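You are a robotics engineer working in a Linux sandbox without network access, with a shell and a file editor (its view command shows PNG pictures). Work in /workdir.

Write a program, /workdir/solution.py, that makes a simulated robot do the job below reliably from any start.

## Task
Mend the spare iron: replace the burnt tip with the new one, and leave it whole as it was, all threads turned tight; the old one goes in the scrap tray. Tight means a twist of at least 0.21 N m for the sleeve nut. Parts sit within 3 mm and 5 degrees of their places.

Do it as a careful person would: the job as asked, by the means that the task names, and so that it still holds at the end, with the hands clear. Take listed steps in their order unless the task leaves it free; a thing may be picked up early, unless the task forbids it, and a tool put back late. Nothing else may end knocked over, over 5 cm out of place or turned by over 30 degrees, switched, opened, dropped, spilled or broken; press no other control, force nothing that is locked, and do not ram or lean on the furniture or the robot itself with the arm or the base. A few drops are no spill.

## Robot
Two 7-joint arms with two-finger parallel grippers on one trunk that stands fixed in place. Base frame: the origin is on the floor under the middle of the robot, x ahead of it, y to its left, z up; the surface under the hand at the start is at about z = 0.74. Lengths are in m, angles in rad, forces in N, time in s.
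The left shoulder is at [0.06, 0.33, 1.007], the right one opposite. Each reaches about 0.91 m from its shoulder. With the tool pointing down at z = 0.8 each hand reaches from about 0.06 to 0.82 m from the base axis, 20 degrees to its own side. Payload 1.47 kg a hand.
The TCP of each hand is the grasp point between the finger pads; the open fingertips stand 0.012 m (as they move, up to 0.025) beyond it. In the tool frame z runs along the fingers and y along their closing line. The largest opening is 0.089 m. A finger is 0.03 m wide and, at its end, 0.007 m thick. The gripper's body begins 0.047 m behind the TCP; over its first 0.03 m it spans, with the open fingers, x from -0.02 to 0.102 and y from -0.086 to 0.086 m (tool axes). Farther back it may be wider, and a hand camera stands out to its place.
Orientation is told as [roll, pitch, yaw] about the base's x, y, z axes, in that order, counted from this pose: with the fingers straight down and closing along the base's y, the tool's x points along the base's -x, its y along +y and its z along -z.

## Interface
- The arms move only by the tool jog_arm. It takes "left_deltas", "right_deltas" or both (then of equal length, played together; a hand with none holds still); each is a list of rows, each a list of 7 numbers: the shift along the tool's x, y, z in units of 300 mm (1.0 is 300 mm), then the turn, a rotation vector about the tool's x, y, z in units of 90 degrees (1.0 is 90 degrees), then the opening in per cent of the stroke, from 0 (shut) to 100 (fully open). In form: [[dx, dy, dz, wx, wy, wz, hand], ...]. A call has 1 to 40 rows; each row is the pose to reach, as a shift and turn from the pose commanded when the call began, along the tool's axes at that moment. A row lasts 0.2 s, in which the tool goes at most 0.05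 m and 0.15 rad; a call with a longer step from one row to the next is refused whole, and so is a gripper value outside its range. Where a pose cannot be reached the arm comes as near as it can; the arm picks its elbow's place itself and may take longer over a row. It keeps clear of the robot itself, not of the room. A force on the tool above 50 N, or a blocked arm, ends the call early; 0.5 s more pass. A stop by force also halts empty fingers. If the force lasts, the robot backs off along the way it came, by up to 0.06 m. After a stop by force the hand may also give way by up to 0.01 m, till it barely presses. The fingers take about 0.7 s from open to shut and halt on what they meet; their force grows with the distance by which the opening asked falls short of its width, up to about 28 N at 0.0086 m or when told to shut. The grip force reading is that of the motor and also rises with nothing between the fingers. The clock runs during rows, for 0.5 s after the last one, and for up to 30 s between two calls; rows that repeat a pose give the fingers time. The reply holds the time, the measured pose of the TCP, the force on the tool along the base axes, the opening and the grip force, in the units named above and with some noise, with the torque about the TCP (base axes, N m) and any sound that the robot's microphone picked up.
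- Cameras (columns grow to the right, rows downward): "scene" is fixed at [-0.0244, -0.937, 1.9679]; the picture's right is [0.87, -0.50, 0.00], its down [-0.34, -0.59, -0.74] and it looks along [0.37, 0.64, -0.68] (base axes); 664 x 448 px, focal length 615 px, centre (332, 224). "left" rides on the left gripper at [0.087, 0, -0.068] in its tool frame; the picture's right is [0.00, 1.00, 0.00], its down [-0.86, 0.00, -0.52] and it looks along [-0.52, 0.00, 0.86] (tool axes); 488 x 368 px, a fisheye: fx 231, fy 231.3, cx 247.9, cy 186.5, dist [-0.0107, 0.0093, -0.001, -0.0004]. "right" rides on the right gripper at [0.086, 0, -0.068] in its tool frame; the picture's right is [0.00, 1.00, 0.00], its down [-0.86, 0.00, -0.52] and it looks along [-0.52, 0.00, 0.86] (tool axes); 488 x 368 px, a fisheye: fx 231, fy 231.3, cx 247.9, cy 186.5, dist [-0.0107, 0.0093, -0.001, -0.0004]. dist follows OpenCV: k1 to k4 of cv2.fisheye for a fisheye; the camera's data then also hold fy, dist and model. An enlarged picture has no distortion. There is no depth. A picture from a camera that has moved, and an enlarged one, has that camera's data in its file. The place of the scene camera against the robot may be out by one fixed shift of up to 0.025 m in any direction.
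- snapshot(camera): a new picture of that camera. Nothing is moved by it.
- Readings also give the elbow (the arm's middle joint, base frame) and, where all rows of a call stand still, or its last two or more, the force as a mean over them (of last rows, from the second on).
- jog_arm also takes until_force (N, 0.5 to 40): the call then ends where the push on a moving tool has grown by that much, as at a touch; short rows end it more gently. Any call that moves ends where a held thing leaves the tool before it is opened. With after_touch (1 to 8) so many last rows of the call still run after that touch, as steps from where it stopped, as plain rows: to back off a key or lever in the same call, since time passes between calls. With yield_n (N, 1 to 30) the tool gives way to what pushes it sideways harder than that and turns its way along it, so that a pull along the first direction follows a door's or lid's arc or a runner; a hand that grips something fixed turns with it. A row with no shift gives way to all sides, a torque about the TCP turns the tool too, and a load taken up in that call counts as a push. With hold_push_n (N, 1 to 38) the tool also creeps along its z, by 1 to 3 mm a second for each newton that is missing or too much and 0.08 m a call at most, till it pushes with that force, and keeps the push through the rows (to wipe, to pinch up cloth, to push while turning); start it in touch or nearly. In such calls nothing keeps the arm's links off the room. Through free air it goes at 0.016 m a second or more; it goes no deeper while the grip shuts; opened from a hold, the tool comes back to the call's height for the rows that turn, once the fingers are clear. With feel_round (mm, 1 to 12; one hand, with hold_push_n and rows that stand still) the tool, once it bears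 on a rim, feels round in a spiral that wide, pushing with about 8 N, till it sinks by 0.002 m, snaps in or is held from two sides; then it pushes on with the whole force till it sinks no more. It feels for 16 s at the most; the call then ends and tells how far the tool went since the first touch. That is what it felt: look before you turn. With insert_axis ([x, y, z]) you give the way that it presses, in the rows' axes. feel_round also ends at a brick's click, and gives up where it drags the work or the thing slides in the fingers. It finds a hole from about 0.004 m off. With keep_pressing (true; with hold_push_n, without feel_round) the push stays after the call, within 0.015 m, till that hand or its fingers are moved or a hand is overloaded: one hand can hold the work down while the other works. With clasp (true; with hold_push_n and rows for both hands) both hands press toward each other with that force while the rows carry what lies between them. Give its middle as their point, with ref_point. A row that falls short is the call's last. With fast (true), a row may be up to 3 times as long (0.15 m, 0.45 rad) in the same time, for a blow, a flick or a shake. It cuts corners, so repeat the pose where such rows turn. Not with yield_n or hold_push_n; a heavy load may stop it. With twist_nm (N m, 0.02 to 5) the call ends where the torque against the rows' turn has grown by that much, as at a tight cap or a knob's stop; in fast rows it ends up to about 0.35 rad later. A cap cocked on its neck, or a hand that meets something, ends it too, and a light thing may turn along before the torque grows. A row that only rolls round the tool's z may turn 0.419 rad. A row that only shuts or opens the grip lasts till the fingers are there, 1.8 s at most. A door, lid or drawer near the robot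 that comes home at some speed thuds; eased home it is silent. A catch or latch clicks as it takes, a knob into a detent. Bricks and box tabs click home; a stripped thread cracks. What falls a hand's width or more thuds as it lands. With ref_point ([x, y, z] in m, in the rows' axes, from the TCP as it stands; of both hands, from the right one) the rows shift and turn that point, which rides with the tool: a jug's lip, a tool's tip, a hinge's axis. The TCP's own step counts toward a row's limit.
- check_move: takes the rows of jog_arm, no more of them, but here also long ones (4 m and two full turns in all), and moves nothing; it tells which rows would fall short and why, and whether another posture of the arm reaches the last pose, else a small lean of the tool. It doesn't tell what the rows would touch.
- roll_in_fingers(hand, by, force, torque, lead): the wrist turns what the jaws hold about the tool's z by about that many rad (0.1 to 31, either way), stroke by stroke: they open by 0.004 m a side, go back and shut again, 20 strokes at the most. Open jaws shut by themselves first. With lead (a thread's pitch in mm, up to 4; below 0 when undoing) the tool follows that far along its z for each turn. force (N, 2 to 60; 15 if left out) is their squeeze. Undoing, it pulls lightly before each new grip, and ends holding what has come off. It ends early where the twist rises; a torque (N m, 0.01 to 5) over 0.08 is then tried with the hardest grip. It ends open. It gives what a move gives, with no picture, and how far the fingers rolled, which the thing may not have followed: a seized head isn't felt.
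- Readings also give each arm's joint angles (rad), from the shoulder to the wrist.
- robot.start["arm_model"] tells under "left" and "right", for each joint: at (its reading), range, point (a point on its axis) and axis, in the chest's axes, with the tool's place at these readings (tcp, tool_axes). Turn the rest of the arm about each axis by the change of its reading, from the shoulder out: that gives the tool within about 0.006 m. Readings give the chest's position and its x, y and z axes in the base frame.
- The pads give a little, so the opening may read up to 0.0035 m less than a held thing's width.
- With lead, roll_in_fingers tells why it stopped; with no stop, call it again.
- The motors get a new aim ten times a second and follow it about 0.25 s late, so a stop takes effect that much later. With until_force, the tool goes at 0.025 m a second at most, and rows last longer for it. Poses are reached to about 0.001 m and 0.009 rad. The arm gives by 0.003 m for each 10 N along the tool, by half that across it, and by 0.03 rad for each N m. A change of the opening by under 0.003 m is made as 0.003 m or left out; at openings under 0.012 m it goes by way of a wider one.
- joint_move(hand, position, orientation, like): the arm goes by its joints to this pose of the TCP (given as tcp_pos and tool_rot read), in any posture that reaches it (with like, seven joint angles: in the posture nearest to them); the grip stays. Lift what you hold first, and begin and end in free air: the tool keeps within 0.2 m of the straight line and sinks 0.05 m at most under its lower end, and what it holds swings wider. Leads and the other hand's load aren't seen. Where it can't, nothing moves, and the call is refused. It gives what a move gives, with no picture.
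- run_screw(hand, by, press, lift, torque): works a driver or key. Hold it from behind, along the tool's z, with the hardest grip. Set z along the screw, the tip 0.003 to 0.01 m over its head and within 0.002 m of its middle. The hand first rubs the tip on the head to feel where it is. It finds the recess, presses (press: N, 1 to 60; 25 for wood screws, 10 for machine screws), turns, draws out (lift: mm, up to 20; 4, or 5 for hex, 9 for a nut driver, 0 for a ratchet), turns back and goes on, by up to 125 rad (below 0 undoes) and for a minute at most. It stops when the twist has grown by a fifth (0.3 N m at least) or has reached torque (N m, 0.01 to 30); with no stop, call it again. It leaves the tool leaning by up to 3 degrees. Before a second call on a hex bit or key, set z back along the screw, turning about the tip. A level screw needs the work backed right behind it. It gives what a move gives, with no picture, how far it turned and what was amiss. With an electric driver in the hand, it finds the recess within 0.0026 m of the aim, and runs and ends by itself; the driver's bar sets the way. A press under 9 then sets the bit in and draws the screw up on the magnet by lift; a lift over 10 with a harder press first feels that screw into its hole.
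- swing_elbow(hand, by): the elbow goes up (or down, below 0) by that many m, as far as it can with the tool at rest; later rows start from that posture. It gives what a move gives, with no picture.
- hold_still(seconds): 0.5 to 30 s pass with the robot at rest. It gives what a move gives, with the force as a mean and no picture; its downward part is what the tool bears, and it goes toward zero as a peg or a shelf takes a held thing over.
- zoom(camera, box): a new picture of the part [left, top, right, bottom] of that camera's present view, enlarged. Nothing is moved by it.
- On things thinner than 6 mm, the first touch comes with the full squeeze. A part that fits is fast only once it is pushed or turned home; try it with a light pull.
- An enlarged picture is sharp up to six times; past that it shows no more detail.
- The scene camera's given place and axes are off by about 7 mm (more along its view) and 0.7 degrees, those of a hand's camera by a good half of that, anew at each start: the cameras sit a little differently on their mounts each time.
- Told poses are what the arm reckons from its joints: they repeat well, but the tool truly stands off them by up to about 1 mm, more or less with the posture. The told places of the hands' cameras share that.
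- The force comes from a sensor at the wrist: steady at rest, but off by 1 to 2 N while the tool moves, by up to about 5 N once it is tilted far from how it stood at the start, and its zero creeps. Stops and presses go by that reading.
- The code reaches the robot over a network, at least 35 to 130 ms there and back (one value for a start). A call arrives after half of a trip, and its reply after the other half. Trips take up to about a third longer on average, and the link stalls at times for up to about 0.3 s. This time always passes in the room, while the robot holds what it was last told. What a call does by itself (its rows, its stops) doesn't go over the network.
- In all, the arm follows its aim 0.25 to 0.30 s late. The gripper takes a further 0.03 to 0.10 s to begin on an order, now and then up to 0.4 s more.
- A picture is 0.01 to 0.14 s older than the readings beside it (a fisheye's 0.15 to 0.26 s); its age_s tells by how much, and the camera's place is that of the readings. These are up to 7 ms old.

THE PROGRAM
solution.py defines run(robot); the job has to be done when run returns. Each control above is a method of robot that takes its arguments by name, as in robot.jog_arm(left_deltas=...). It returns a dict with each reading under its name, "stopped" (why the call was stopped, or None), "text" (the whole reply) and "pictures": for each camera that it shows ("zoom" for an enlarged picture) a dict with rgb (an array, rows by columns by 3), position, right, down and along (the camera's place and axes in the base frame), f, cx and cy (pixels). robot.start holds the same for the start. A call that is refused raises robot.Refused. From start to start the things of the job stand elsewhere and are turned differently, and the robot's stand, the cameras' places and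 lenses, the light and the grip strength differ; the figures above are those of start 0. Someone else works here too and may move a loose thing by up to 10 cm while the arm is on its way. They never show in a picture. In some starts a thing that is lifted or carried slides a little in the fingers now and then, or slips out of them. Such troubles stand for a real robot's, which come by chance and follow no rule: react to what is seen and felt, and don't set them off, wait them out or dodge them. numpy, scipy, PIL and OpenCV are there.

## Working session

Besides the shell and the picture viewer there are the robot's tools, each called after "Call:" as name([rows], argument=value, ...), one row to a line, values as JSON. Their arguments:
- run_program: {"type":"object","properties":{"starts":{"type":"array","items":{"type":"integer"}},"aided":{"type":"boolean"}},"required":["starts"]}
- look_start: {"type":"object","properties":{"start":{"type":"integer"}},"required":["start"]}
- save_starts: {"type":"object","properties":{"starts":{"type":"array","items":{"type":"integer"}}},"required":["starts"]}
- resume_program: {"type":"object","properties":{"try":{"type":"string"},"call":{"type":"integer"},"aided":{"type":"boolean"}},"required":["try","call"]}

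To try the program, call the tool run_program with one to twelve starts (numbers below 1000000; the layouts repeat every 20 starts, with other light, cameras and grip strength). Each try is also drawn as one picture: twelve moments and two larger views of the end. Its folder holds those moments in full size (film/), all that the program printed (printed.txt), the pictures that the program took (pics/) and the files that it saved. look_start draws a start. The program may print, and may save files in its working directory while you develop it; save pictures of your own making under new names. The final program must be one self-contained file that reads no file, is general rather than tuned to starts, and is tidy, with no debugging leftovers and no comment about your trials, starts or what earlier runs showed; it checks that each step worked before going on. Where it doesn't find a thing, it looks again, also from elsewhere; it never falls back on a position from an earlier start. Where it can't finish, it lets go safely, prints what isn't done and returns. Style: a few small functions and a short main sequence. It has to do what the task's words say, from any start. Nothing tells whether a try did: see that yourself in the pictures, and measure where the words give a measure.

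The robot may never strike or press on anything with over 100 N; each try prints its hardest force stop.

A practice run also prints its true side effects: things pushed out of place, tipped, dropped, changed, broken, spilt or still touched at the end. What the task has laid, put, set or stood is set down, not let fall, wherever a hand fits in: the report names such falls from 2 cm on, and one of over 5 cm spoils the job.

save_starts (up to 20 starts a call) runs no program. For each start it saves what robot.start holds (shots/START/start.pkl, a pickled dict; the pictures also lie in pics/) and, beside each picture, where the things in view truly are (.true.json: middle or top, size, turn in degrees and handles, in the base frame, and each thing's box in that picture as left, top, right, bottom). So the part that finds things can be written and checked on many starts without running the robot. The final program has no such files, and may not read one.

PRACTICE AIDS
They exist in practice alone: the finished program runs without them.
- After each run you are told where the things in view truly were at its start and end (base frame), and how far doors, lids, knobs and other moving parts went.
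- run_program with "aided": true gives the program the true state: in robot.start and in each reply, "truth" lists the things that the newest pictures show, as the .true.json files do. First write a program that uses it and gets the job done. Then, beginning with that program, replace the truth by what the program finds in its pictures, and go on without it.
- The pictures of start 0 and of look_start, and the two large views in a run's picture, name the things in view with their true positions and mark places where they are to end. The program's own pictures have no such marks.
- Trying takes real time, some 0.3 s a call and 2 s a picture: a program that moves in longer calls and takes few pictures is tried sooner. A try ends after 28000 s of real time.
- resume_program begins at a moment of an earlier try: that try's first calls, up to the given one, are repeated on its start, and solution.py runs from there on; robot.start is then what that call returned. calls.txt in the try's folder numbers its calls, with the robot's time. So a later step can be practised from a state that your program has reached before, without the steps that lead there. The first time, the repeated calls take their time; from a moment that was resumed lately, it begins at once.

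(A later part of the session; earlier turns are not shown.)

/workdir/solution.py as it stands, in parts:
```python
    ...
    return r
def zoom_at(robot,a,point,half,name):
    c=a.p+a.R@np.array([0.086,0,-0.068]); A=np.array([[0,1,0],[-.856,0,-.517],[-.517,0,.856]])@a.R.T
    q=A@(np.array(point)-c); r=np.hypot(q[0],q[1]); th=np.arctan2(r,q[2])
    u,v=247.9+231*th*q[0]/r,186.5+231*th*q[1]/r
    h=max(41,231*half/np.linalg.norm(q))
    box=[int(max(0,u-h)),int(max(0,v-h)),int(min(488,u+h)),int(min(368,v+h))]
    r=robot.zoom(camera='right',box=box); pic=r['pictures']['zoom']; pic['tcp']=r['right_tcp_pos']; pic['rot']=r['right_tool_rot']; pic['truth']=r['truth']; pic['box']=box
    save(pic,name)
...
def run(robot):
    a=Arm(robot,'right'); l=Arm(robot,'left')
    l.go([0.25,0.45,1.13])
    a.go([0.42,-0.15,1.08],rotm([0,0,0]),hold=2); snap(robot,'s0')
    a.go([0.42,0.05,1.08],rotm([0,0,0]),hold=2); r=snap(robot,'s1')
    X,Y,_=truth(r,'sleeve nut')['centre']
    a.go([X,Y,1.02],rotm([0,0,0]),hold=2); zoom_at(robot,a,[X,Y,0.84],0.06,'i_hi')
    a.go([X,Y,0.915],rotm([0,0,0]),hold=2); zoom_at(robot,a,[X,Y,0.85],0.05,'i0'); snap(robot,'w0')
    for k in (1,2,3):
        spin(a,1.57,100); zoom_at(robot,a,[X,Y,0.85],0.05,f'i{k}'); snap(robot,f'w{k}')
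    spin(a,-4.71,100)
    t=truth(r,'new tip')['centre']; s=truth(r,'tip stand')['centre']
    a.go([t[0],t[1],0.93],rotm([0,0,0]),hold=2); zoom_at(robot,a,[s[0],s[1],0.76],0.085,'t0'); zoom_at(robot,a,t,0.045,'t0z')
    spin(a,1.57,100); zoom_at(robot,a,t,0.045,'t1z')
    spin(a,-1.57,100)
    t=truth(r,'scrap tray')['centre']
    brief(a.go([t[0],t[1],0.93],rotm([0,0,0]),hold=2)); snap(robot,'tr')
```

Call:
run_program(starts=[0,2,4,5,8,9,11,12,15,17,18,19], aided=true)

```text
start 0: the program crashed; ended at 4 s after 3 calls; force stops 0; side effects: none; picture: runs/008_start0/film.png
truly, at the start (base frame, m): new tip middle [0.552, -0.034, 0.783], turned -87.0 degrees; tip sleeve middle [0.505, 0.04, 0.851], turned -90.0 degrees; sleeve nut middle [0.505, 0.04, 0.829], turned -90.0 degrees; burnt tip middle [0.505, 0.04, 0.861], turned -90.0 degrees; scrap tray top [0.47, 0.178, 0.744], turned -90.0 degrees; scrap tray middle [0.47, 0.178, 0.753], turned -90.0 degrees; power supply switch middle [0.578, -0.23, 0.782], turned to -12.0 degrees (shut -12.0, open 12.0); black plug middle [0.518, -0.259, 0.746], turned -90.0 degrees; tip stand middle [0.592, -0.031, 0.751], turned 3.0 degrees; black test lead middle [0.416, -0.29, 0.743]; power supply middle [0.65, -0.278, 0.792], turned -90.0 degrees; black plug middle [0.524, -0.321, 0.746], turned -90.0 degrees; red plug middle [0.525, -0.382, 0.746], turned -90.0 degrees; red test lead middle [0.417, -0.412, 0.743]; leaflet middle [0.792, 0.052, 0.873], turned -89.0 degrees
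truly, at the end (base frame, m): new tip middle [0.552, -0.034, 0.783], turned -87.0 degrees; tip sleeve middle [0.505, 0.04, 0.851], turned -90.0 degrees; sleeve nut middle [0.505, 0.04, 0.829], turned -90.0 degrees; burnt tip middle [0.505, 0.04, 0.861], turned -90.0 degrees; scrap tray top [0.47, 0.178, 0.744], turned -90.0 degrees; power supply switch middle [0.578, -0.23, 0.782], turned to -12.0 degrees (shut -12.0, open 12.0); black plug middle [0.518, -0.259, 0.746], turned -90.0 degrees; black test lead middle [0.416, -0.29, 0.743]; black plug middle [0.524, -0.321, 0.746], turned -90.0 degrees; power supply middle [0.65, -0.278, 0.792], turned -90.0 degrees; tip stand middle [0.592, -0.031, 0.751], turned 3.0 degrees; red plug middle [0.525, -0.382, 0.746], turned -90.0 degrees; red test lead middle [0.417, -0.412, 0.743]
truly, parts that move: power supply switch turns from -12 (shut) to 12 (open) degrees: -12 at the start, -12 to -12 on the way, -12 at the end
Traceback (most recent call last):
  File "solution.py", line 64, in run
    a.go([0.42,-0.15,1.08],rotm([0,0,0]),hold=2); snap(robot,'s0')
                                                  ~~~~^^^^^^^^^^^^
  File "solution.py", line 55, in snap
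    r=robot.snapshot(camera='right'); pic=r['pictures']['right']; pic['tcp']=r['right_tcp_pos']; pic['rot']=r['right_tool_rot']; pic['truth']=r['truth']
                                                                             ~^^^^^^^^^^^^^^^^^
KeyError: 'right_tcp_pos'

start 2: the program crashed; ended at 5 s after 3 calls; force stops 0; side effects: none; picture: runs/008_start2/film.png
truly, at the start (base frame, m): new tip middle [0.378, -0.156, 0.783], turned -108.0 degrees; tip sleeve middle [0.405, -0.01, 0.851], turned -90.0 degrees; sleeve nut middle [0.405, -0.01, 0.829], turned -90.0 degrees; burnt tip middle [0.405, -0.01, 0.861], turned -90.0 degrees; scrap tray top [0.296, -0.035, 0.744], turned 169.0 degrees; power supply switch middle [0.478, -0.279, 0.782], turned to -12.0 degrees (shut -12.0, open 12.0); power supply middle [0.55, -0.328, 0.792], turned -90.0 degrees; black plug middle [0.418, -0.309, 0.746], turned -90.0 degrees; tip stand middle [0.416, -0.169, 0.751], turned -18.0 degrees; black test lead middle [0.317, -0.34, 0.743]; black plug middle [0.424, -0.371, 0.746], turned -90.0 degrees; scrap tray middle [0.296, -0.035, 0.753], turned 169.0 degrees; red plug middle [0.425, -0.432, 0.746], turned -90.0 degrees; leaflet middle [0.658, -0.031, 0.873], turned -89.0 degrees; red test lead middle [0.317, -0.462, 0.743]; red plug middle [0.417, -0.494, 0.746], turned -90.0 degrees
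truly, at the end (base frame, m): new tip middle [0.378, -0.156, 0.783], turned -108.0 degrees; tip sleeve middle [0.405, -0.01, 0.851], turned -90.0 degrees; sleeve nut middle [0.405, -0.01, 0.829], turned -90.0 degrees; burnt tip middle [0.405, -0.01, 0.861], turned -90.0 degrees; scrap tray top [0.296, -0.035, 0.744], turned 169.0 degrees; power supply switch middle [0.478, -0.279, 0.782], turned to -12.0 degrees (shut -12.0, open 12.0); tip stand middle [0.416, -0.169, 0.751], turned -18.0 degrees; power supply middle [0.55, -0.328, 0.792], turned -90.0 degrees; leaflet middle [0.658, -0.031, 0.873], turned -89.0 degrees; black plug middle [0.418, -0.309, 0.746], turned -90.0 degrees; scrap tray middle [0.296, -0.035, 0.753], turned 169.0 degrees; black plug middle [0.424, -0.371, 0.746], turned -90.0 degrees; black test lead middle [0.317, -0.34, 0.743]; red plug middle [0.425, -0.432, 0.746], turned -90.0 degrees
truly, parts that move: power supply switch turns from -12 (shut) to 12 (open) degrees: -12 at the start, -12 to -12 on the way, -12 at the end
Traceback (most recent call last):
  File "solution.py", line 64, in run
    a.go([0.42,-0.15,1.08],rotm([0,0,0]),hold=2); snap(robot,'s0')
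                                                  ~~~~^^^^^^^^^^^^
  File "solution.py", line 55, in snap
    r=robot.snapshot(camera='right'); pic=r['pictures']['right']; pic['tcp']=r['right_tcp_pos']; pic['rot']=r['right_tool_rot']; pic['truth']=r['truth']
                                                                             ~^^^^^^^^^^^^^^^^^
KeyError: 'right_tcp_pos'

start 4: the program crashed; ended at 4 s after 3 calls; force stops 0; side effects: none; picture: runs/008_start4/film.png
truly, at the start (base frame, m): new tip middle [0.3, 0.02, 0.783], turned -75.0 degrees; tip sleeve middle [0.455, 0.09, 0.851], turned -90.0 degrees; sleeve nut middle [0.455, 0.09, 0.829], turned -90.0 degrees; burnt tip middle [0.455, 0.09, 0.861], turned -90.0 degrees; scrap tray top [0.545, 0.049, 0.744], turned -108.0 degrees; power supply switch middle [0.528, -0.18, 0.782], turned to -12.0 degrees (shut -12.0, open 12.0); tip stand middle [0.339, 0.031, 0.751], turned 15.0 degrees; black plug middle [0.468, -0.209, 0.746], turned -90.0 degrees; black test lead middle [0.366, -0.24, 0.743]; scrap tray middle [0.545, 0.049, 0.753], turned -108.0 degrees; power supply middle [0.6, -0.228, 0.792], turned -90.0 degrees; black plug middle [0.474, -0.271, 0.746], turned -90.0 degrees; red plug middle [0.475, -0.332, 0.746], turned -90.0 degrees; leaflet middle [0.745, 0.073, 0.873], turned -87.0 degrees; red test lead middle [0.367, -0.362, 0.743]
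truly, at the end (base frame, m): new tip middle [0.3, 0.02, 0.783], turned -75.0 degrees; tip sleeve middle [0.455, 0.09, 0.851], turned -90.0 degrees; sleeve nut middle [0.455, 0.09, 0.829], turned -90.0 degrees; burnt tip middle [0.455, 0.09, 0.861], turned -90.0 degrees; scrap tray top [0.545, 0.049, 0.744], turned -108.0 degrees; power supply switch middle [0.528, -0.18, 0.782], turned to -12.0 degrees (shut -12.0, open 12.0); black plug middle [0.468, -0.209, 0.746], turned -90.0 degrees; power supply middle [0.6, -0.228, 0.792], turned -90.0 degrees; black test lead middle [0.366, -0.24, 0.743]; black plug middle [0.474, -0.271, 0.746], turned -90.0 degrees; red plug middle [0.475, -0.332, 0.746], turned -90.0 degrees; tip stand middle [0.339, 0.031, 0.751], turned 15.0 degrees; red test lead middle [0.367, -0.362, 0.743]; scrap tray middle [0.545, 0.049, 0.753], turned -108.0 degrees; red plug middle [0.467, -0.394, 0.746], turned -90.0 degrees; test box middle [0.605, -0.425, 0.801], turned -90.0 degrees
truly, parts that move: power supply switch turns from -12 (shut) to 12 (open) degrees: -12 at the start, -12 to -12 on the way, -12 at the end
Traceback (most recent call last):
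  File "solution.py", line 64, in run
    a.go([0.42,-0.15,1.08],rotm([0,0,0]),hold=2); snap(robot,'s0')
                                                  ~~~~^^^^^^^^^^^^
  File "solution.py", line 55, in snap
    r=robot.snapshot(camera='right'); pic=r['pictures']['right']; pic['tcp']=r['right_tcp_pos']; pic['rot']=r['right_tool_rot']; pic['truth']=r['truth']
                                                                             ~^^^^^^^^^^^^^^^^^
KeyError: 'right_tcp_pos'

start 5: the program crashed; ended at 3 s after 3 calls; force stops 0; side effects: none; picture: runs/008_start5/film.png
truly, at the start (base frame, m): new tip middle [0.503, -0.061, 0.783], turned -63.0 degrees; tip sleeve middle [0.455, 0.04, 0.851], turned -90.0 degrees; sleeve nut middle [0.455, 0.04, 0.829], turned -90.0 degrees; burnt tip middle [0.455, 0.04, 0.861], turned -90.0 degrees; scrap tray top [0.359, 0.029, 0.744], turned -173.0 degrees; power supply switch middle [0.528, -0.229, 0.782], turned to -12.0 degrees (shut -12.0, open 12.0); black plug middle [0.468, -0.259, 0.746], turned -90.0 degrees; power supply middle [0.6, -0.278, 0.792], turned -90.0 degrees; black test lead middle [0.367, -0.29, 0.743]; black plug middle [0.474, -0.321, 0.746], turned -90.0 degrees; tip stand middle [0.538, -0.043, 0.751], turned 27.0 degrees; red plug middle [0.475, -0.382, 0.746], turned -90.0 degrees; scrap tray middle [0.359, 0.029, 0.753], turned -173.0 degrees; red test lead middle [0.367, -0.412, 0.743]; red plug middle [0.467, -0.444, 0.746], turned -90.0 degrees; test box middle [0.605, -0.475, 0.801], turned -90.0 degrees
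truly, at the end (base frame, m): new tip middle [0.503, -0.061, 0.783], turned -63.0 degrees; tip sleeve middle [0.455, 0.04, 0.851], turned -90.0 degrees; sleeve nut middle [0.455, 0.04, 0.829], turned -90.0 degrees; burnt tip middle [0.455, 0.04, 0.861], turned -90.0 degrees; scrap tray top [0.359, 0.029, 0.744], turned -173.0 degrees; power supply switch middle [0.528, -0.229, 0.782], turned to -12.0 degrees (shut -12.0, open 12.0); black plug middle [0.468, -0.259, 0.746], turned -90.0 degrees; power supply middle [0.6, -0.278, 0.792], turned -90.0 degrees; black test lead middle [0.367, -0.29, 0.743]; tip stand middle [0.538, -0.043, 0.751], turned 27.0 degrees; black plug middle [0.474, -0.321, 0.746], turned -90.0 degrees; scrap tray middle [0.359, 0.029, 0.753], turned -173.0 degrees; red plug middle [0.475, -0.382, 0.746], turned -90.0 degrees; red test lead middle [0.367, -0.412, 0.743]; red plug middle [0.467, -0.444, 0.746], turned -90.0 degrees
truly, parts that move: power supply switch turns from -12 (shut) to 12 (open) degrees: -12 at the start, -12 to -12 on the way, -12 at the end
Traceback (most recent call last):
  File "solution.py", line 64, in run
    a.go([0.42,-0.15,1.08],rotm([0,0,0]),hold=2); snap(robot,'s0')
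                                                  ~~~~^^^^^^^^^^^^
  File "solution.py", line 55, in snap
    r=robot.snapshot(camera='right'); pic=r['pictures']['right']; pic['tcp']=r['right_tcp_pos']; pic['rot']=r['right_tool_rot']; pic['truth']=r['truth']
                                                                             ~^^^^^^^^^^^^^^^^^
KeyError: 'right_tcp_pos'

start 8: the program crashed; ended at 4 s after 3 calls; force stops 0; side effects: none; picture: runs/008_start8/film.png
truly, at the start (base frame, m): new tip middle [0.398, -0.126, 0.783], turned -108.0 degrees; tip sleeve middle [0.455, -0.06, 0.851], turned -90.0 degrees; sleeve nut middle [0.455, -0.06, 0.829], turned -90.0 degrees; burnt tip middle [0.455, -0.06, 0.861], turned -90.0 degrees; scrap tray top [0.42, 0.078, 0.744], turned -90.0 degrees; tip stand middle [0.436, -0.139, 0.751], turned -18.0 degrees; power supply switch middle [0.528, -0.329, 0.782], turned to -12.0 degrees (shut -12.0, open 12.0); scrap tray middle [0.42, 0.078, 0.753], turned -90.0 degrees; black test lead middle [0.367, -0.39, 0.743]; black plug middle [0.468, -0.359, 0.746], turned -90.0 degrees
truly, at the end (base frame, m): new tip middle [0.398, -0.126, 0.783], turned -108.0 degrees; tip sleeve middle [0.455, -0.06, 0.851], turned -90.0 degrees; sleeve nut middle [0.455, -0.06, 0.829], turned -90.0 degrees; burnt tip middle [0.455, -0.06, 0.861], turned -90.0 degrees; scrap tray top [0.42, 0.078, 0.744], turned -90.0 degrees; tip stand middle [0.436, -0.139, 0.751], turned -18.0 degrees; power supply switch middle [0.528, -0.329, 0.782], turned to -12.0 degrees (shut -12.0, open 12.0); leaflet middle [0.701, -0.064, 0.873], turned -89.0 degrees; black plug middle [0.468, -0.359, 0.746], turned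 -90.0 degrees; scrap tray middle [0.42, 0.078, 0.753], turned -90.0 degrees; power supply middle [0.6, -0.378, 0.792], turned -90.0 degrees; black test lead middle [0.367, -0.39, 0.743]; black plug middle [0.474, -0.421, 0.746], turned -90.0 degrees
truly, parts that move: power supply switch turns from -12 (shut) to 12 (open) degrees: -12 at the start, -12 to -12 on the way, -12 at the end
Traceback (most recent call last):
  File "solution.py", line 64, in run
    a.go([0.42,-0.15,1.08],rotm([0,0,0]),hold=2); snap(robot,'s0')
                                                  ~~~~^^^^^^^^^^^^
  File "solution.py", line 55, in snap
    r=robot.snapshot(camera='right'); pic=r['pictures']['right']; pic['tcp']=r['right_tcp_pos']; pic['rot']=r['right_tool_rot']; pic['truth']=r['truth']
                                                                             ~^^^^^^^^^^^^^^^^^
KeyError: 'right_tcp_pos'

start 9: the program crashed; ended at 3 s after 3 calls; force stops 0; side effects: none; picture: runs/008_start9/film.png
truly, at the start (base frame, m): new tip middle [0.301, -0.115, 0.783], turned -122.0 degrees; tip sleeve middle [0.405, 0.04, 0.851], turned -90.0 degrees; sleeve nut middle [0.405, 0.04, 0.829], turned -90.0 degrees; burnt tip middle [0.405, 0.04, 0.861], turned -90.0 degrees; scrap tray top [0.37, 0.178, 0.744], turned -90.0 degrees; tip stand middle [0.335, -0.136, 0.751], turned -32.0 degrees; power supply switch middle [0.478, -0.229, 0.782], turned to -12.0 degrees (shut -12.0, open 12.0); scrap tray middle [0.37, 0.178, 0.753], turned -90.0 degrees; leaflet middle [0.595, 0.033, 0.873], turned -90.0 degrees; black plug middle [0.418, -0.259, 0.746], turned -90.0 degrees; power supply middle [0.55, -0.278, 0.792], turned -90.0 degrees;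 black test lead middle [0.317, -0.29, 0.743]; black plug middle [0.424, -0.321, 0.746], turned -90.0 degrees
truly, at the end (base frame, m): new tip middle [0.301, -0.115, 0.783], turned -122.0 degrees; tip sleeve middle [0.405, 0.04, 0.851], turned -90.0 degrees; sleeve nut middle [0.405, 0.04, 0.829], turned -90.0 degrees; burnt tip middle [0.405, 0.04, 0.861], turned -90.0 degrees; scrap tray top [0.37, 0.178, 0.744], turned -90.0 degrees; power supply switch middle [0.478, -0.229, 0.782], turned to -12.0 degrees (shut -12.0, open 12.0); power supply middle [0.55, -0.278, 0.792], turned -90.0 degrees; tip stand middle [0.335, -0.136, 0.751], turned -32.0 degrees; black plug middle [0.418, -0.259, 0.746], turned -90.0 degrees; leaflet middle [0.595, 0.033, 0.873], turned -90.0 degrees; black plug middle [0.424, -0.321, 0.746], turned -90.0 degrees; black test lead middle [0.317, -0.29, 0.743]; red plug middle [0.425, -0.382, 0.746], turned -90.0 degrees; red test lead middle [0.317, -0.412, 0.743]; red plug middle [0.417, -0.444, 0.746], turned -90.0 degrees
truly, parts that move: power supply switch turns from -12 (shut) to 12 (open) degrees: -12 at the start, -12 to -12 on the way, -12 at the end
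Traceback (most recent call last):
  File "solution.py", line 64, in run
    a.go([0.42,-0.15,1.08],rotm([0,0,0]),hold=2); snap(robot,'s0')
                                                  ~~~~^^^^^^^^^^^^
  File "solution.py", line 55, in snap
    r=robot.snapshot(camera='right'); pic=r['pictures']['right']; pic['tcp']=r['right_tcp_pos']; pic['rot']=r['right_tool_rot']; pic['truth']=r['truth']
                                                                             ~^^^^^^^^^^^^^^^^^
KeyError: 'right_tcp_pos'

start 11: the program crashed; ended at 5 s after 3 calls; force stops 0; side effects: none; picture: runs/008_start11/film.png
truly, at the start (base frame, m): new tip middle [0.549, -0.198, 0.783], turned -60.0 degrees; tip sleeve middle [0.505, -0.06, 0.851], turned -90.0 degrees; sleeve nut middle [0.505, -0.06, 0.829], turned -90.0 degrees; burnt tip middle [0.505, -0.06, 0.861], turned -90.0 degrees; scrap tray top [0.424, -0.075, 0.744], turned -167.0 degrees; black test lead middle [0.417, -0.39, 0.743]; power supply switch middle [0.578, -0.329, 0.782], turned to -12.0 degrees (shut -12.0, open 12.0); black plug middle [0.518, -0.359, 0.746], turned -90.0 degrees; scrap tray middle [0.424, -0.075, 0.753], turned -167.0 degrees; black plug middle [0.524, -0.421, 0.746], turned -90.0 degrees; tip stand middle [0.583, -0.178, 0.751], turned 30.0 degrees; red test lead middle [0.417, -0.512, 0.743]; power supply middle [0.65, -0.378, 0.792], turned -90.0 degrees; red plug middle [0.525, -0.482, 0.746], turned -90.0 degrees
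truly, at the end (base frame, m): new tip middle [0.549, -0.198, 0.783], turned -60.0 degrees; tip sleeve middle [0.505, -0.06, 0.851], turned -90.0 degrees; sleeve nut middle [0.505, -0.06, 0.829], turned -90.0 degrees; burnt tip middle [0.505, -0.06, 0.861], turned -90.0 degrees; scrap tray top [0.424, -0.075, 0.744], turned -167.0 degrees; scrap tray middle [0.424, -0.075, 0.753], turned -167.0 degrees; tip stand middle [0.583, -0.178, 0.751], turned 30.0 degrees; power supply switch middle [0.578, -0.329, 0.782], turned to -12.0 degrees (shut -12.0, open 12.0); black plug middle [0.518, -0.359, 0.746], turned -90.0 degrees; black test lead middle [0.417, -0.39, 0.743]; power supply middle [0.65, -0.378, 0.792], turned -90.0 degrees; black plug middle [0.524, -0.421, 0.746], turned -90.0 degrees
truly, parts that move: power supply switch turns from -12 (shut) to 12 (open) degrees: -12 at the start, -12 to -12 on the way, -12 at the end
Traceback (most recent call last):
  File "solution.py", line 64, in run
    a.go([0.42,-0.15,1.08],rotm([0,0,0]),hold=2); snap(robot,'s0')
                                                  ~~~~^^^^^^^^^^^^
  File "solution.py", line 55, in snap
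    r=robot.snapshot(camera='right'); pic=r['pictures']['right']; pic['tcp']=r['right_tcp_pos']; pic['rot']=r['right_tool_rot']; pic['truth']=r['truth']
                                                                             ~^^^^^^^^^^^^^^^^^
KeyError: 'right_tcp_pos'

start 12: the program crashed; ended at 4 s after 3 calls; force stops 0; side effects: none; picture: runs/008_start12/film.png
truly, at the start (base frame, m): new tip middle [0.339, -0.081, 0.783], turned -77.0 degrees; tip sleeve middle [0.405, 0.09, 0.851], turned -90.0 degrees; sleeve nut middle [0.405, 0.09, 0.829], turned -90.0 degrees; burnt tip middle [0.405, 0.09, 0.861], turned -90.0 degrees; scrap tray top [0.321, 0.066, 0.744], turned 26.0 degrees; power supply switch middle [0.478, -0.179, 0.782], turned to -12.0 degrees (shut -12.0, open 12.0); tip stand middle [0.378, -0.073, 0.751], turned 13.0 degrees; black plug middle [0.418, -0.209, 0.746], turned -90.0 degrees; power supply middle [0.55, -0.228, 0.792], turned -90.0 degrees; black test lead middle [0.317, -0.24, 0.743]; black plug middle [0.424, -0.271, 0.746], turned -90.0 degrees; scrap tray middle [0.321, 0.066, 0.753], turned 26.0 degrees; red plug middle [0.425, -0.332, 0.746], turned -90.0 degrees; red test lead middle [0.317, -0.362, 0.743]; red plug middle [0.417, -0.394, 0.746], turned -90.0 degrees
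truly, at the end (base frame, m): new tip middle [0.339, -0.081, 0.783], turned -77.0 degrees; tip sleeve middle [0.405, 0.09, 0.851], turned -90.0 degrees; sleeve nut middle [0.405, 0.09, 0.829], turned -90.0 degrees; burnt tip middle [0.405, 0.09, 0.861], turned -90.0 degrees; scrap tray top [0.321, 0.066, 0.744], turned 26.0 degrees; power supply switch middle [0.478, -0.179, 0.782], turned to -12.0 degrees (shut -12.0, open 12.0); power supply middle [0.55, -0.228, 0.792], turned -90.0 degrees; black plug middle [0.418, -0.209, 0.746], turned -90.0 degrees; tip stand middle [0.378, -0.073, 0.751], turned 13.0 degrees; black plug middle [0.424, -0.271, 0.746], turned -90.0 degrees; black test lead middle [0.317, -0.24, 0.743]; red plug middle [0.425, -0.332, 0.746], turned -90.0 degrees; scrap tray middle [0.321, 0.066, 0.753], turned 26.0 degrees; red test lead middle [0.317, -0.362, 0.743]; red plug middle [0.417, -0.394, 0.746], turned -90.0 degrees; test box middle [0.555, -0.425, 0.801], turned -90.0 degrees
truly, parts that move: power supply switch turns from -12 (shut) to 12 (open) degrees: -12 at the start, -12 to -12 on the way, -12 at the end
Traceback (most recent call last):
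  File "solution.py", line 64, in run
    a.go([0.42,-0.15,1.08],rotm([0,0,0]),hold=2); snap(robot,'s0')
                                                  ~~~~^^^^^^^^^^^^
  File "solution.py", line 55, in snap
    r=robot.snapshot(camera='right'); pic=r['pictures']['right']; pic['tcp']=r['right_tcp_pos']; pic['rot']=r['right_tool_rot']; pic['truth']=r['truth']
                                                                             ~^^^^^^^^^^^^^^^^^
KeyError: 'right_tcp_pos'

start 15: the program crashed; ended at 4 s after 3 calls; force stops 0; side effects: none; picture: runs/008_start15/film.png
truly, at the start (base frame, m): new tip middle [0.548, -0.153, 0.783], turned -12.0 degrees; tip sleeve middle [0.506, 0.067, 0.851], turned -45.0 degrees; sleeve nut middle [0.506, 0.067, 0.829], turned -45.0 degrees; burnt tip middle [0.506, 0.067, 0.861], turned -45.0 degrees; scrap tray top [0.383, 0.14, 0.744], turned -45.0 degrees; tip stand middle [0.556, -0.114, 0.751], turned 78.0 degrees; scrap tray middle [0.383, 0.14, 0.753], turned -45.0 degrees; black test lead middle [0.677, -0.229, 0.743]; black plug middle [0.726, -0.135, 0.746], turned -45.0 degrees; leaflet middle [0.648, 0.198, 0.873], turned -52.0 degrees
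truly, at the end (base frame, m): new tip middle [0.548, -0.153, 0.783], turned -12.0 degrees; tip sleeve middle [0.506, 0.067, 0.851], turned -45.0 degrees; sleeve nut middle [0.506, 0.067, 0.829], turned -45.0 degrees; burnt tip middle [0.506, 0.067, 0.861], turned -45.0 degrees; scrap tray top [0.383, 0.14, 0.744], turned -45.0 degrees; tip stand middle [0.556, -0.114, 0.751], turned 78.0 degrees; door lever middle [0.503, 0.731, 1.021], turned to -0.0 degrees (shut 0.0, open 40.0); black test lead middle [0.677, -0.229, 0.743]; scrap tray middle [0.383, 0.14, 0.753], turned -45.0 degrees
truly, parts that move: door lever turns from 0 (shut) to 40 (open) degrees: -0 at the start, -0 to -0 on the way, -0 at the end
Traceback (most recent call last):
  File "solution.py", line 64, in run
    a.go([0.42,-0.15,1.08],rotm([0,0,0]),hold=2); snap(robot,'s0')
                                                  ~~~~^^^^^^^^^^^^
  File "solution.py", line 55, in snap
    r=robot.snapshot(camera='right'); pic=r['pictures']['right']; pic['tcp']=r['right_tcp_pos']; pic['rot']=r['right_tool_rot']; pic['truth']=r['truth']
                                                                             ~^^^^^^^^^^^^^^^^^
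KeyError: 'right_tcp_pos'

start 17: the program crashed; ended at 4 s after 3 calls; force stops 0; side effects: none; picture: runs/008_start17/film.png
truly, at the start (base frame, m): new tip middle [0.274, -0.118, 0.783], turned -63.0 degrees; tip sleeve middle [0.405, 0.04, 0.851], turned -90.0 degrees; sleeve nut middle [0.405, 0.04, 0.829], turned -90.0 degrees; burnt tip middle [0.405, 0.04, 0.861], turned -90.0 degrees; scrap tray top [0.37, 0.178, 0.744], turned -90.0 degrees; leaflet middle [0.574, 0.04, 0.873], turned -85.0 degrees; scrap tray middle [0.37, 0.178, 0.753], turned -90.0 degrees; power supply switch middle [0.478, -0.229, 0.782], turned to -12.0 degrees (shut -12.0, open 12.0); tip stand middle [0.309, -0.1, 0.751], turned 27.0 degrees; black plug middle [0.418, -0.259, 0.746], turned -90.0 degrees; power supply middle [0.55, -0.278, 0.792], turned -90.0 degrees
truly, at the end (base frame, m): new tip middle [0.274, -0.118, 0.783], turned -63.0 degrees; tip sleeve middle [0.405, 0.04, 0.851], turned -90.0 degrees; sleeve nut middle [0.405, 0.04, 0.829], turned -90.0 degrees; burnt tip middle [0.405, 0.04, 0.861], turned -90.0 degrees; scrap tray top [0.37, 0.178, 0.744], turned -90.0 degrees; power supply switch middle [0.478, -0.229, 0.782], turned to -12.0 degrees (shut -12.0, open 12.0); power supply middle [0.55, -0.278, 0.792], turned -90.0 degrees; black plug middle [0.418, -0.259, 0.746], turned -90.0 degrees; leaflet middle [0.574, 0.04, 0.873], turned -85.0 degrees; tip stand middle [0.309, -0.1, 0.751], turned 27.0 degrees; black plug middle [0.424, -0.321, 0.746], turned -90.0 degrees; black test lead middle [0.317, -0.29, 0.743]; red plug middle [0.425, -0.382, 0.746], turned -90.0 degrees; red test lead middle [0.317, -0.412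, 0.743]; red plug middle [0.417, -0.444, 0.746], turned -90.0 degrees
truly, parts that move: power supply switch turns from -12 (shut) to 12 (open) degrees: -12 at the start, -12 to -12 on the way, -12 at the end
Traceback (most recent call last):
  File "solution.py", line 64, in run
    a.go([0.42,-0.15,1.08],rotm([0,0,0]),hold=2); snap(robot,'s0')
                                                  ~~~~^^^^^^^^^^^^
  File "solution.py", line 55, in snap
    r=robot.snapshot(camera='right'); pic=r['pictures']['right']; pic['tcp']=r['right_tcp_pos']; pic['rot']=r['right_tool_rot']; pic['truth']=r['truth']
                                                                             ~^^^^^^^^^^^^^^^^^
KeyError: 'right_tcp_pos'

start 18: the program crashed; ended at 4 s after 3 calls; force stops 0; side effects: none; picture: runs/008_start18/film.png
truly, at the start (base frame, m): new tip middle [0.319, -0.109, 0.783], turned -90.0 degrees; tip sleeve middle [0.405, -0.01, 0.851], turned -90.0 degrees; sleeve nut middle [0.405, -0.01, 0.829], turned -90.0 degrees; burnt tip middle [0.405, -0.01, 0.861], turned -90.0 degrees; scrap tray top [0.37, 0.128, 0.744], turned -90.0 degrees; scrap tray middle [0.37, 0.128, 0.753], turned -90.0 degrees; leaflet middle [0.632, -0.003, 0.873], turned -86.0 degrees; tip stand middle [0.359, -0.109, 0.751], turned 0.0 degrees; power supply switch middle [0.478, -0.279, 0.782], turned to -12.0 degrees (shut -12.0, open 12.0); black plug middle [0.418, -0.309, 0.746], turned -90.0 degrees; power supply middle [0.55, -0.328, 0.792], turned -90.0 degrees
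truly, at the end (base frame, m): new tip middle [0.319, -0.109, 0.783], turned -90.0 degrees; tip sleeve middle [0.405, -0.01, 0.851], turned -90.0 degrees; sleeve nut middle [0.405, -0.01, 0.829], turned -90.0 degrees; burnt tip middle [0.405, -0.01, 0.861], turned -90.0 degrees; scrap tray top [0.37, 0.128, 0.744], turned -90.0 degrees; power supply switch middle [0.478, -0.279, 0.782], turned to -12.0 degrees (shut -12.0, open 12.0); tip stand middle [0.359, -0.109, 0.751], turned 0.0 degrees; leaflet middle [0.632, -0.003, 0.873], turned -86.0 degrees; power supply middle [0.55, -0.328, 0.792], turned -90.0 degrees; black plug middle [0.418, -0.309, 0.746], turned -90.0 degrees; black plug middle [0.424, -0.371, 0.746], turned -90.0 degrees; black test lead middle [0.317, -0.34, 0.743]; red plug middle [0.425, -0.432, 0.746], turned -90.0 degrees; scrap tray middle [0.37, 0.128, 0.753], turned -90.0 degrees
truly, parts that move: power supply switch turns from -12 (shut) to 12 (open) degrees: -12 at the start, -12 to -12 on the way, -12 at the end
Traceback (most recent call last):
  File "solution.py", line 64, in run
    a.go([0.42,-0.15,1.08],rotm([0,0,0]),hold=2); snap(robot,'s0')
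                                                  ~~~~^^^^^^^^^^^^
  File "solution.py", line 55, in snap
    r=robot.snapshot(camera='right'); pic=r['pictures']['right']; pic['tcp']=r['right_tcp_pos']; pic['rot']=r['right_tool_rot']; pic['truth']=r['truth']
                                                                             ~^^^^^^^^^^^^^^^^^
KeyError: 'right_tcp_pos'

start 19: the program crashed; ended at 4 s after 3 calls; force stops 0; side effects: none; picture: runs/008_start19/film.png
truly, at the start (base frame, m): new tip middle [0.311, -0.055, 0.783], turned -61.0 degrees; tip sleeve middle [0.455, 0.09, 0.851], turned -90.0 degrees; sleeve nut middle [0.455, 0.09, 0.829], turned -90.0 degrees; burnt tip middle [0.455, 0.09, 0.861], turned -90.0 degrees; scrap tray top [0.42, 0.228, 0.744], turned -90.0 degrees; scrap tray middle [0.42, 0.228, 0.753], turned -90.0 degrees; tip stand middle [0.346, -0.036, 0.751], turned 29.0 degrees; power supply switch middle [0.528, -0.18, 0.782], turned to -12.0 degrees (shut -12.0, open 12.0); black plug middle [0.468, -0.209, 0.746], turned -90.0 degrees; black test lead middle [0.366, -0.24, 0.743]; power supply middle [0.6, -0.228, 0.792], turned -90.0 degrees; black plug middle [0.474, -0.271, 0.746], turned -90.0 degrees
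truly, at the end (base frame, m): new tip middle [0.311, -0.055, 0.783], turned -61.0 degrees; tip sleeve middle [0.455, 0.09, 0.851], turned -90.0 degrees; sleeve nut middle [0.455, 0.09, 0.829], turned -90.0 degrees; burnt tip middle [0.455, 0.09, 0.861], turned -90.0 degrees; scrap tray top [0.42, 0.228, 0.744], turned -90.0 degrees; power supply switch middle [0.528, -0.18, 0.782], turned to -12.0 degrees (shut -12.0, open 12.0); black plug middle [0.468, -0.209, 0.746], turned -90.0 degrees; power supply middle [0.6, -0.228, 0.792], turned -90.0 degrees; black test lead middle [0.366, -0.24, 0.743]; black plug middle [0.474, -0.271, 0.746], turned -90.0 degrees; tip stand middle [0.346, -0.036, 0.751], turned 29.0 degrees; red plug middle [0.475, -0.332, 0.746], turned -90.0 degrees; red test lead middle [0.367, -0.362, 0.743]; red plug middle [0.467, -0.394, 0.746], turned -90.0 degrees; test box middle [0.605, -0.425, 0.801], turned -90.0 degrees
truly, parts that move: power supply switch turns from -12 (shut) to 12 (open) degrees: -12 at the start, -12 to -12 on the way, -12 at the end
Traceback (most recent call last):
  File "solution.py", line 64, in run
    a.go([0.42,-0.15,1.08],rotm([0,0,0]),hold=2); snap(robot,'s0')
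                                                  ~~~~^^^^^^^^^^^^
  File "solution.py", line 55, in snap
    r=robot.snapshot(camera='right'); pic=r['pictures']['right']; pic['tcp']=r['right_tcp_pos']; pic['rot']=r['right_tool_rot']; pic['truth']=r['truth']
                                                                             ~^^^^^^^^^^^^^^^^^
KeyError: 'right_tcp_pos'
```

```bash
cd /workdir; ls -l --time-style=full-iso runs/*/film.png | awk '{print $7,$9}'
```

```text
00:00:00.000000000 runs/002_start0/film.png
00:00:00.000000000 runs/003_start0/film.png
00:00:00.000000000 runs/004_start0/film.png
00:00:00.000000000 runs/005_start0/film.png
00:00:00.000000000 runs/006_start0/film.png
00:00:00.000000000 runs/007_start0/film.png
00:00:00.000000000 runs/008_start0/film.png
00:00:00.000000000 runs/008_start11/film.png
00:00:00.000000000 runs/008_start12/film.png
00:00:00.000000000 runs/008_start15/film.png
00:00:00.000000000 runs/008_start17/film.png
00:00:00.000000000 runs/008_start18/film.png
00:00:00.000000000 runs/008_start19/film.png
00:00:00.000000000 runs/008_start2/film.png
00:00:00.000000000 runs/008_start4/film.png
00:00:00.000000000 runs/008_start5/film.png
00:00:00.000000000 runs/008_start8/film.png
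00:00:00.000000000 runs/008_start9/film.png
```

```bash
cd /workdir; rm -rf runs/008_*; sed -i "s/pic\['tcp'\]=r\['right_tcp_pos'\]; pic\['rot'\]=r\['right_tool_rot'\]; /pic['tcp']=A0[0].p; pic['rot']=A0[0].R; /; s/a=Arm(robot,'right'); l=Arm(robot,'left')/a=Arm(robot,'right'); l=Arm(robot,'left'); A0.append(a)/; s/^def zoom_at/A0=[]\ndef zoom_at/; s/    brief(a.go(\[t\[0\],t\[1\],0.93\],rotm(\[0,0,0\]),hold=2)); /    a.go([t[0],t[1],0.93],rotm([0,0,0]),hold=2); /" solution.py; sed -i "s/X,Y,_=truth(r,'sleeve nut')/X,Y,_=(truth(r,'sleeve nut') or truth(robot.start,'sleeve nut'))/; s/t=truth(r,'new tip')\['centre'\]; s=truth(r,'tip stand')/r=robot.start; t=truth(r,'new tip')['centre']; s=truth(r,'tip stand')/" solution.py; tail -32 solution.py
```

```text
def zoom_at(robot,a,point,half,name):
    c=a.p+a.R@np.array([0.086,0,-0.068]); A=np.array([[0,1,0],[-.856,0,-.517],[-.517,0,.856]])@a.R.T
    q=A@(np.array(point)-c); r=np.hypot(q[0],q[1]); th=np.arctan2(r,q[2])
    u,v=247.9+231*th*q[0]/r,186.5+231*th*q[1]/r
    h=max(41,231*half/np.linalg.norm(q))
    box=[int(max(0,u-h)),int(max(0,v-h)),int(min(488,u+h)),int(min(368,v+h))]
    r=robot.zoom(camera='right',box=box); pic=r['pictures']['zoom']; pic['tcp']=A0[0].p; pic['rot']=A0[0].R; pic['truth']=r['truth']; pic['box']=box
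    save(pic,name)
def snap(robot,name):
    r=robot.snapshot(camera='right'); pic=r['pictures']['right']; pic['tcp']=A0[0].p; pic['rot']=A0[0].R; pic['truth']=r['truth']
    save(pic,name); return r
def spin(a,ang,g,step=0.41,**kw):
    n=int(np.ceil(abs(ang)/step))
    rows=[[0,0,0,0,0,ang*k/n/(np.pi/2),g] for k in range(1,n+1)]
    return a.rows(rows+[rows[-1]]*2,**kw)
def run(robot):
    a=Arm(robot,'right'); l=Arm(robot,'left'); A0.append(a)
    l.go([0.25,0.45,1.13])
    a.go([0.42,-0.15,1.08],rotm([0,0,0]),hold=2); snap(robot,'s0')
    a.go([0.42,0.05,1.08],rotm([0,0,0]),hold=2); r=snap(robot,'s1')
    X,Y,_=(truth(r,'sleeve nut') or truth(robot.start,'sleeve nut'))['centre']
    a.go([X,Y,1.02],rotm([0,0,0]),hold=2); zoom_at(robot,a,[X,Y,0.84],0.06,'i_hi')
    a.go([X,Y,0.915],rotm([0,0,0]),hold=2); zoom_at(robot,a,[X,Y,0.85],0.05,'i0'); snap(robot,'w0')
    for k in (1,2,3):
        spin(a,1.57,100); zoom_at(robot,a,[X,Y,0.85],0.05,f'i{k}'); snap(robot,f'w{k}')
    spin(a,-4.71,100)
    r=robot.start; t=truth(r,'new tip')['centre']; s=truth(r,'tip stand')['centre']
    a.go([t[0],t[1],0.93],rotm([0,0,0]),hold=2); zoom_at(robot,a,[s[0],s[1],0.76],0.085,'t0'); zoom_at(robot,a,t,0.045,'t0z')
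    spin(a,1.57,100); zoom_at(robot,a,t,0.045,'t1z')
    spin(a,-1.57,100)
    t=truth(r,'scrap tray')['centre']
    a.go([t[0],t[1],0.93],rotm([0,0,0]),hold=2); snap(robot,'tr')
```

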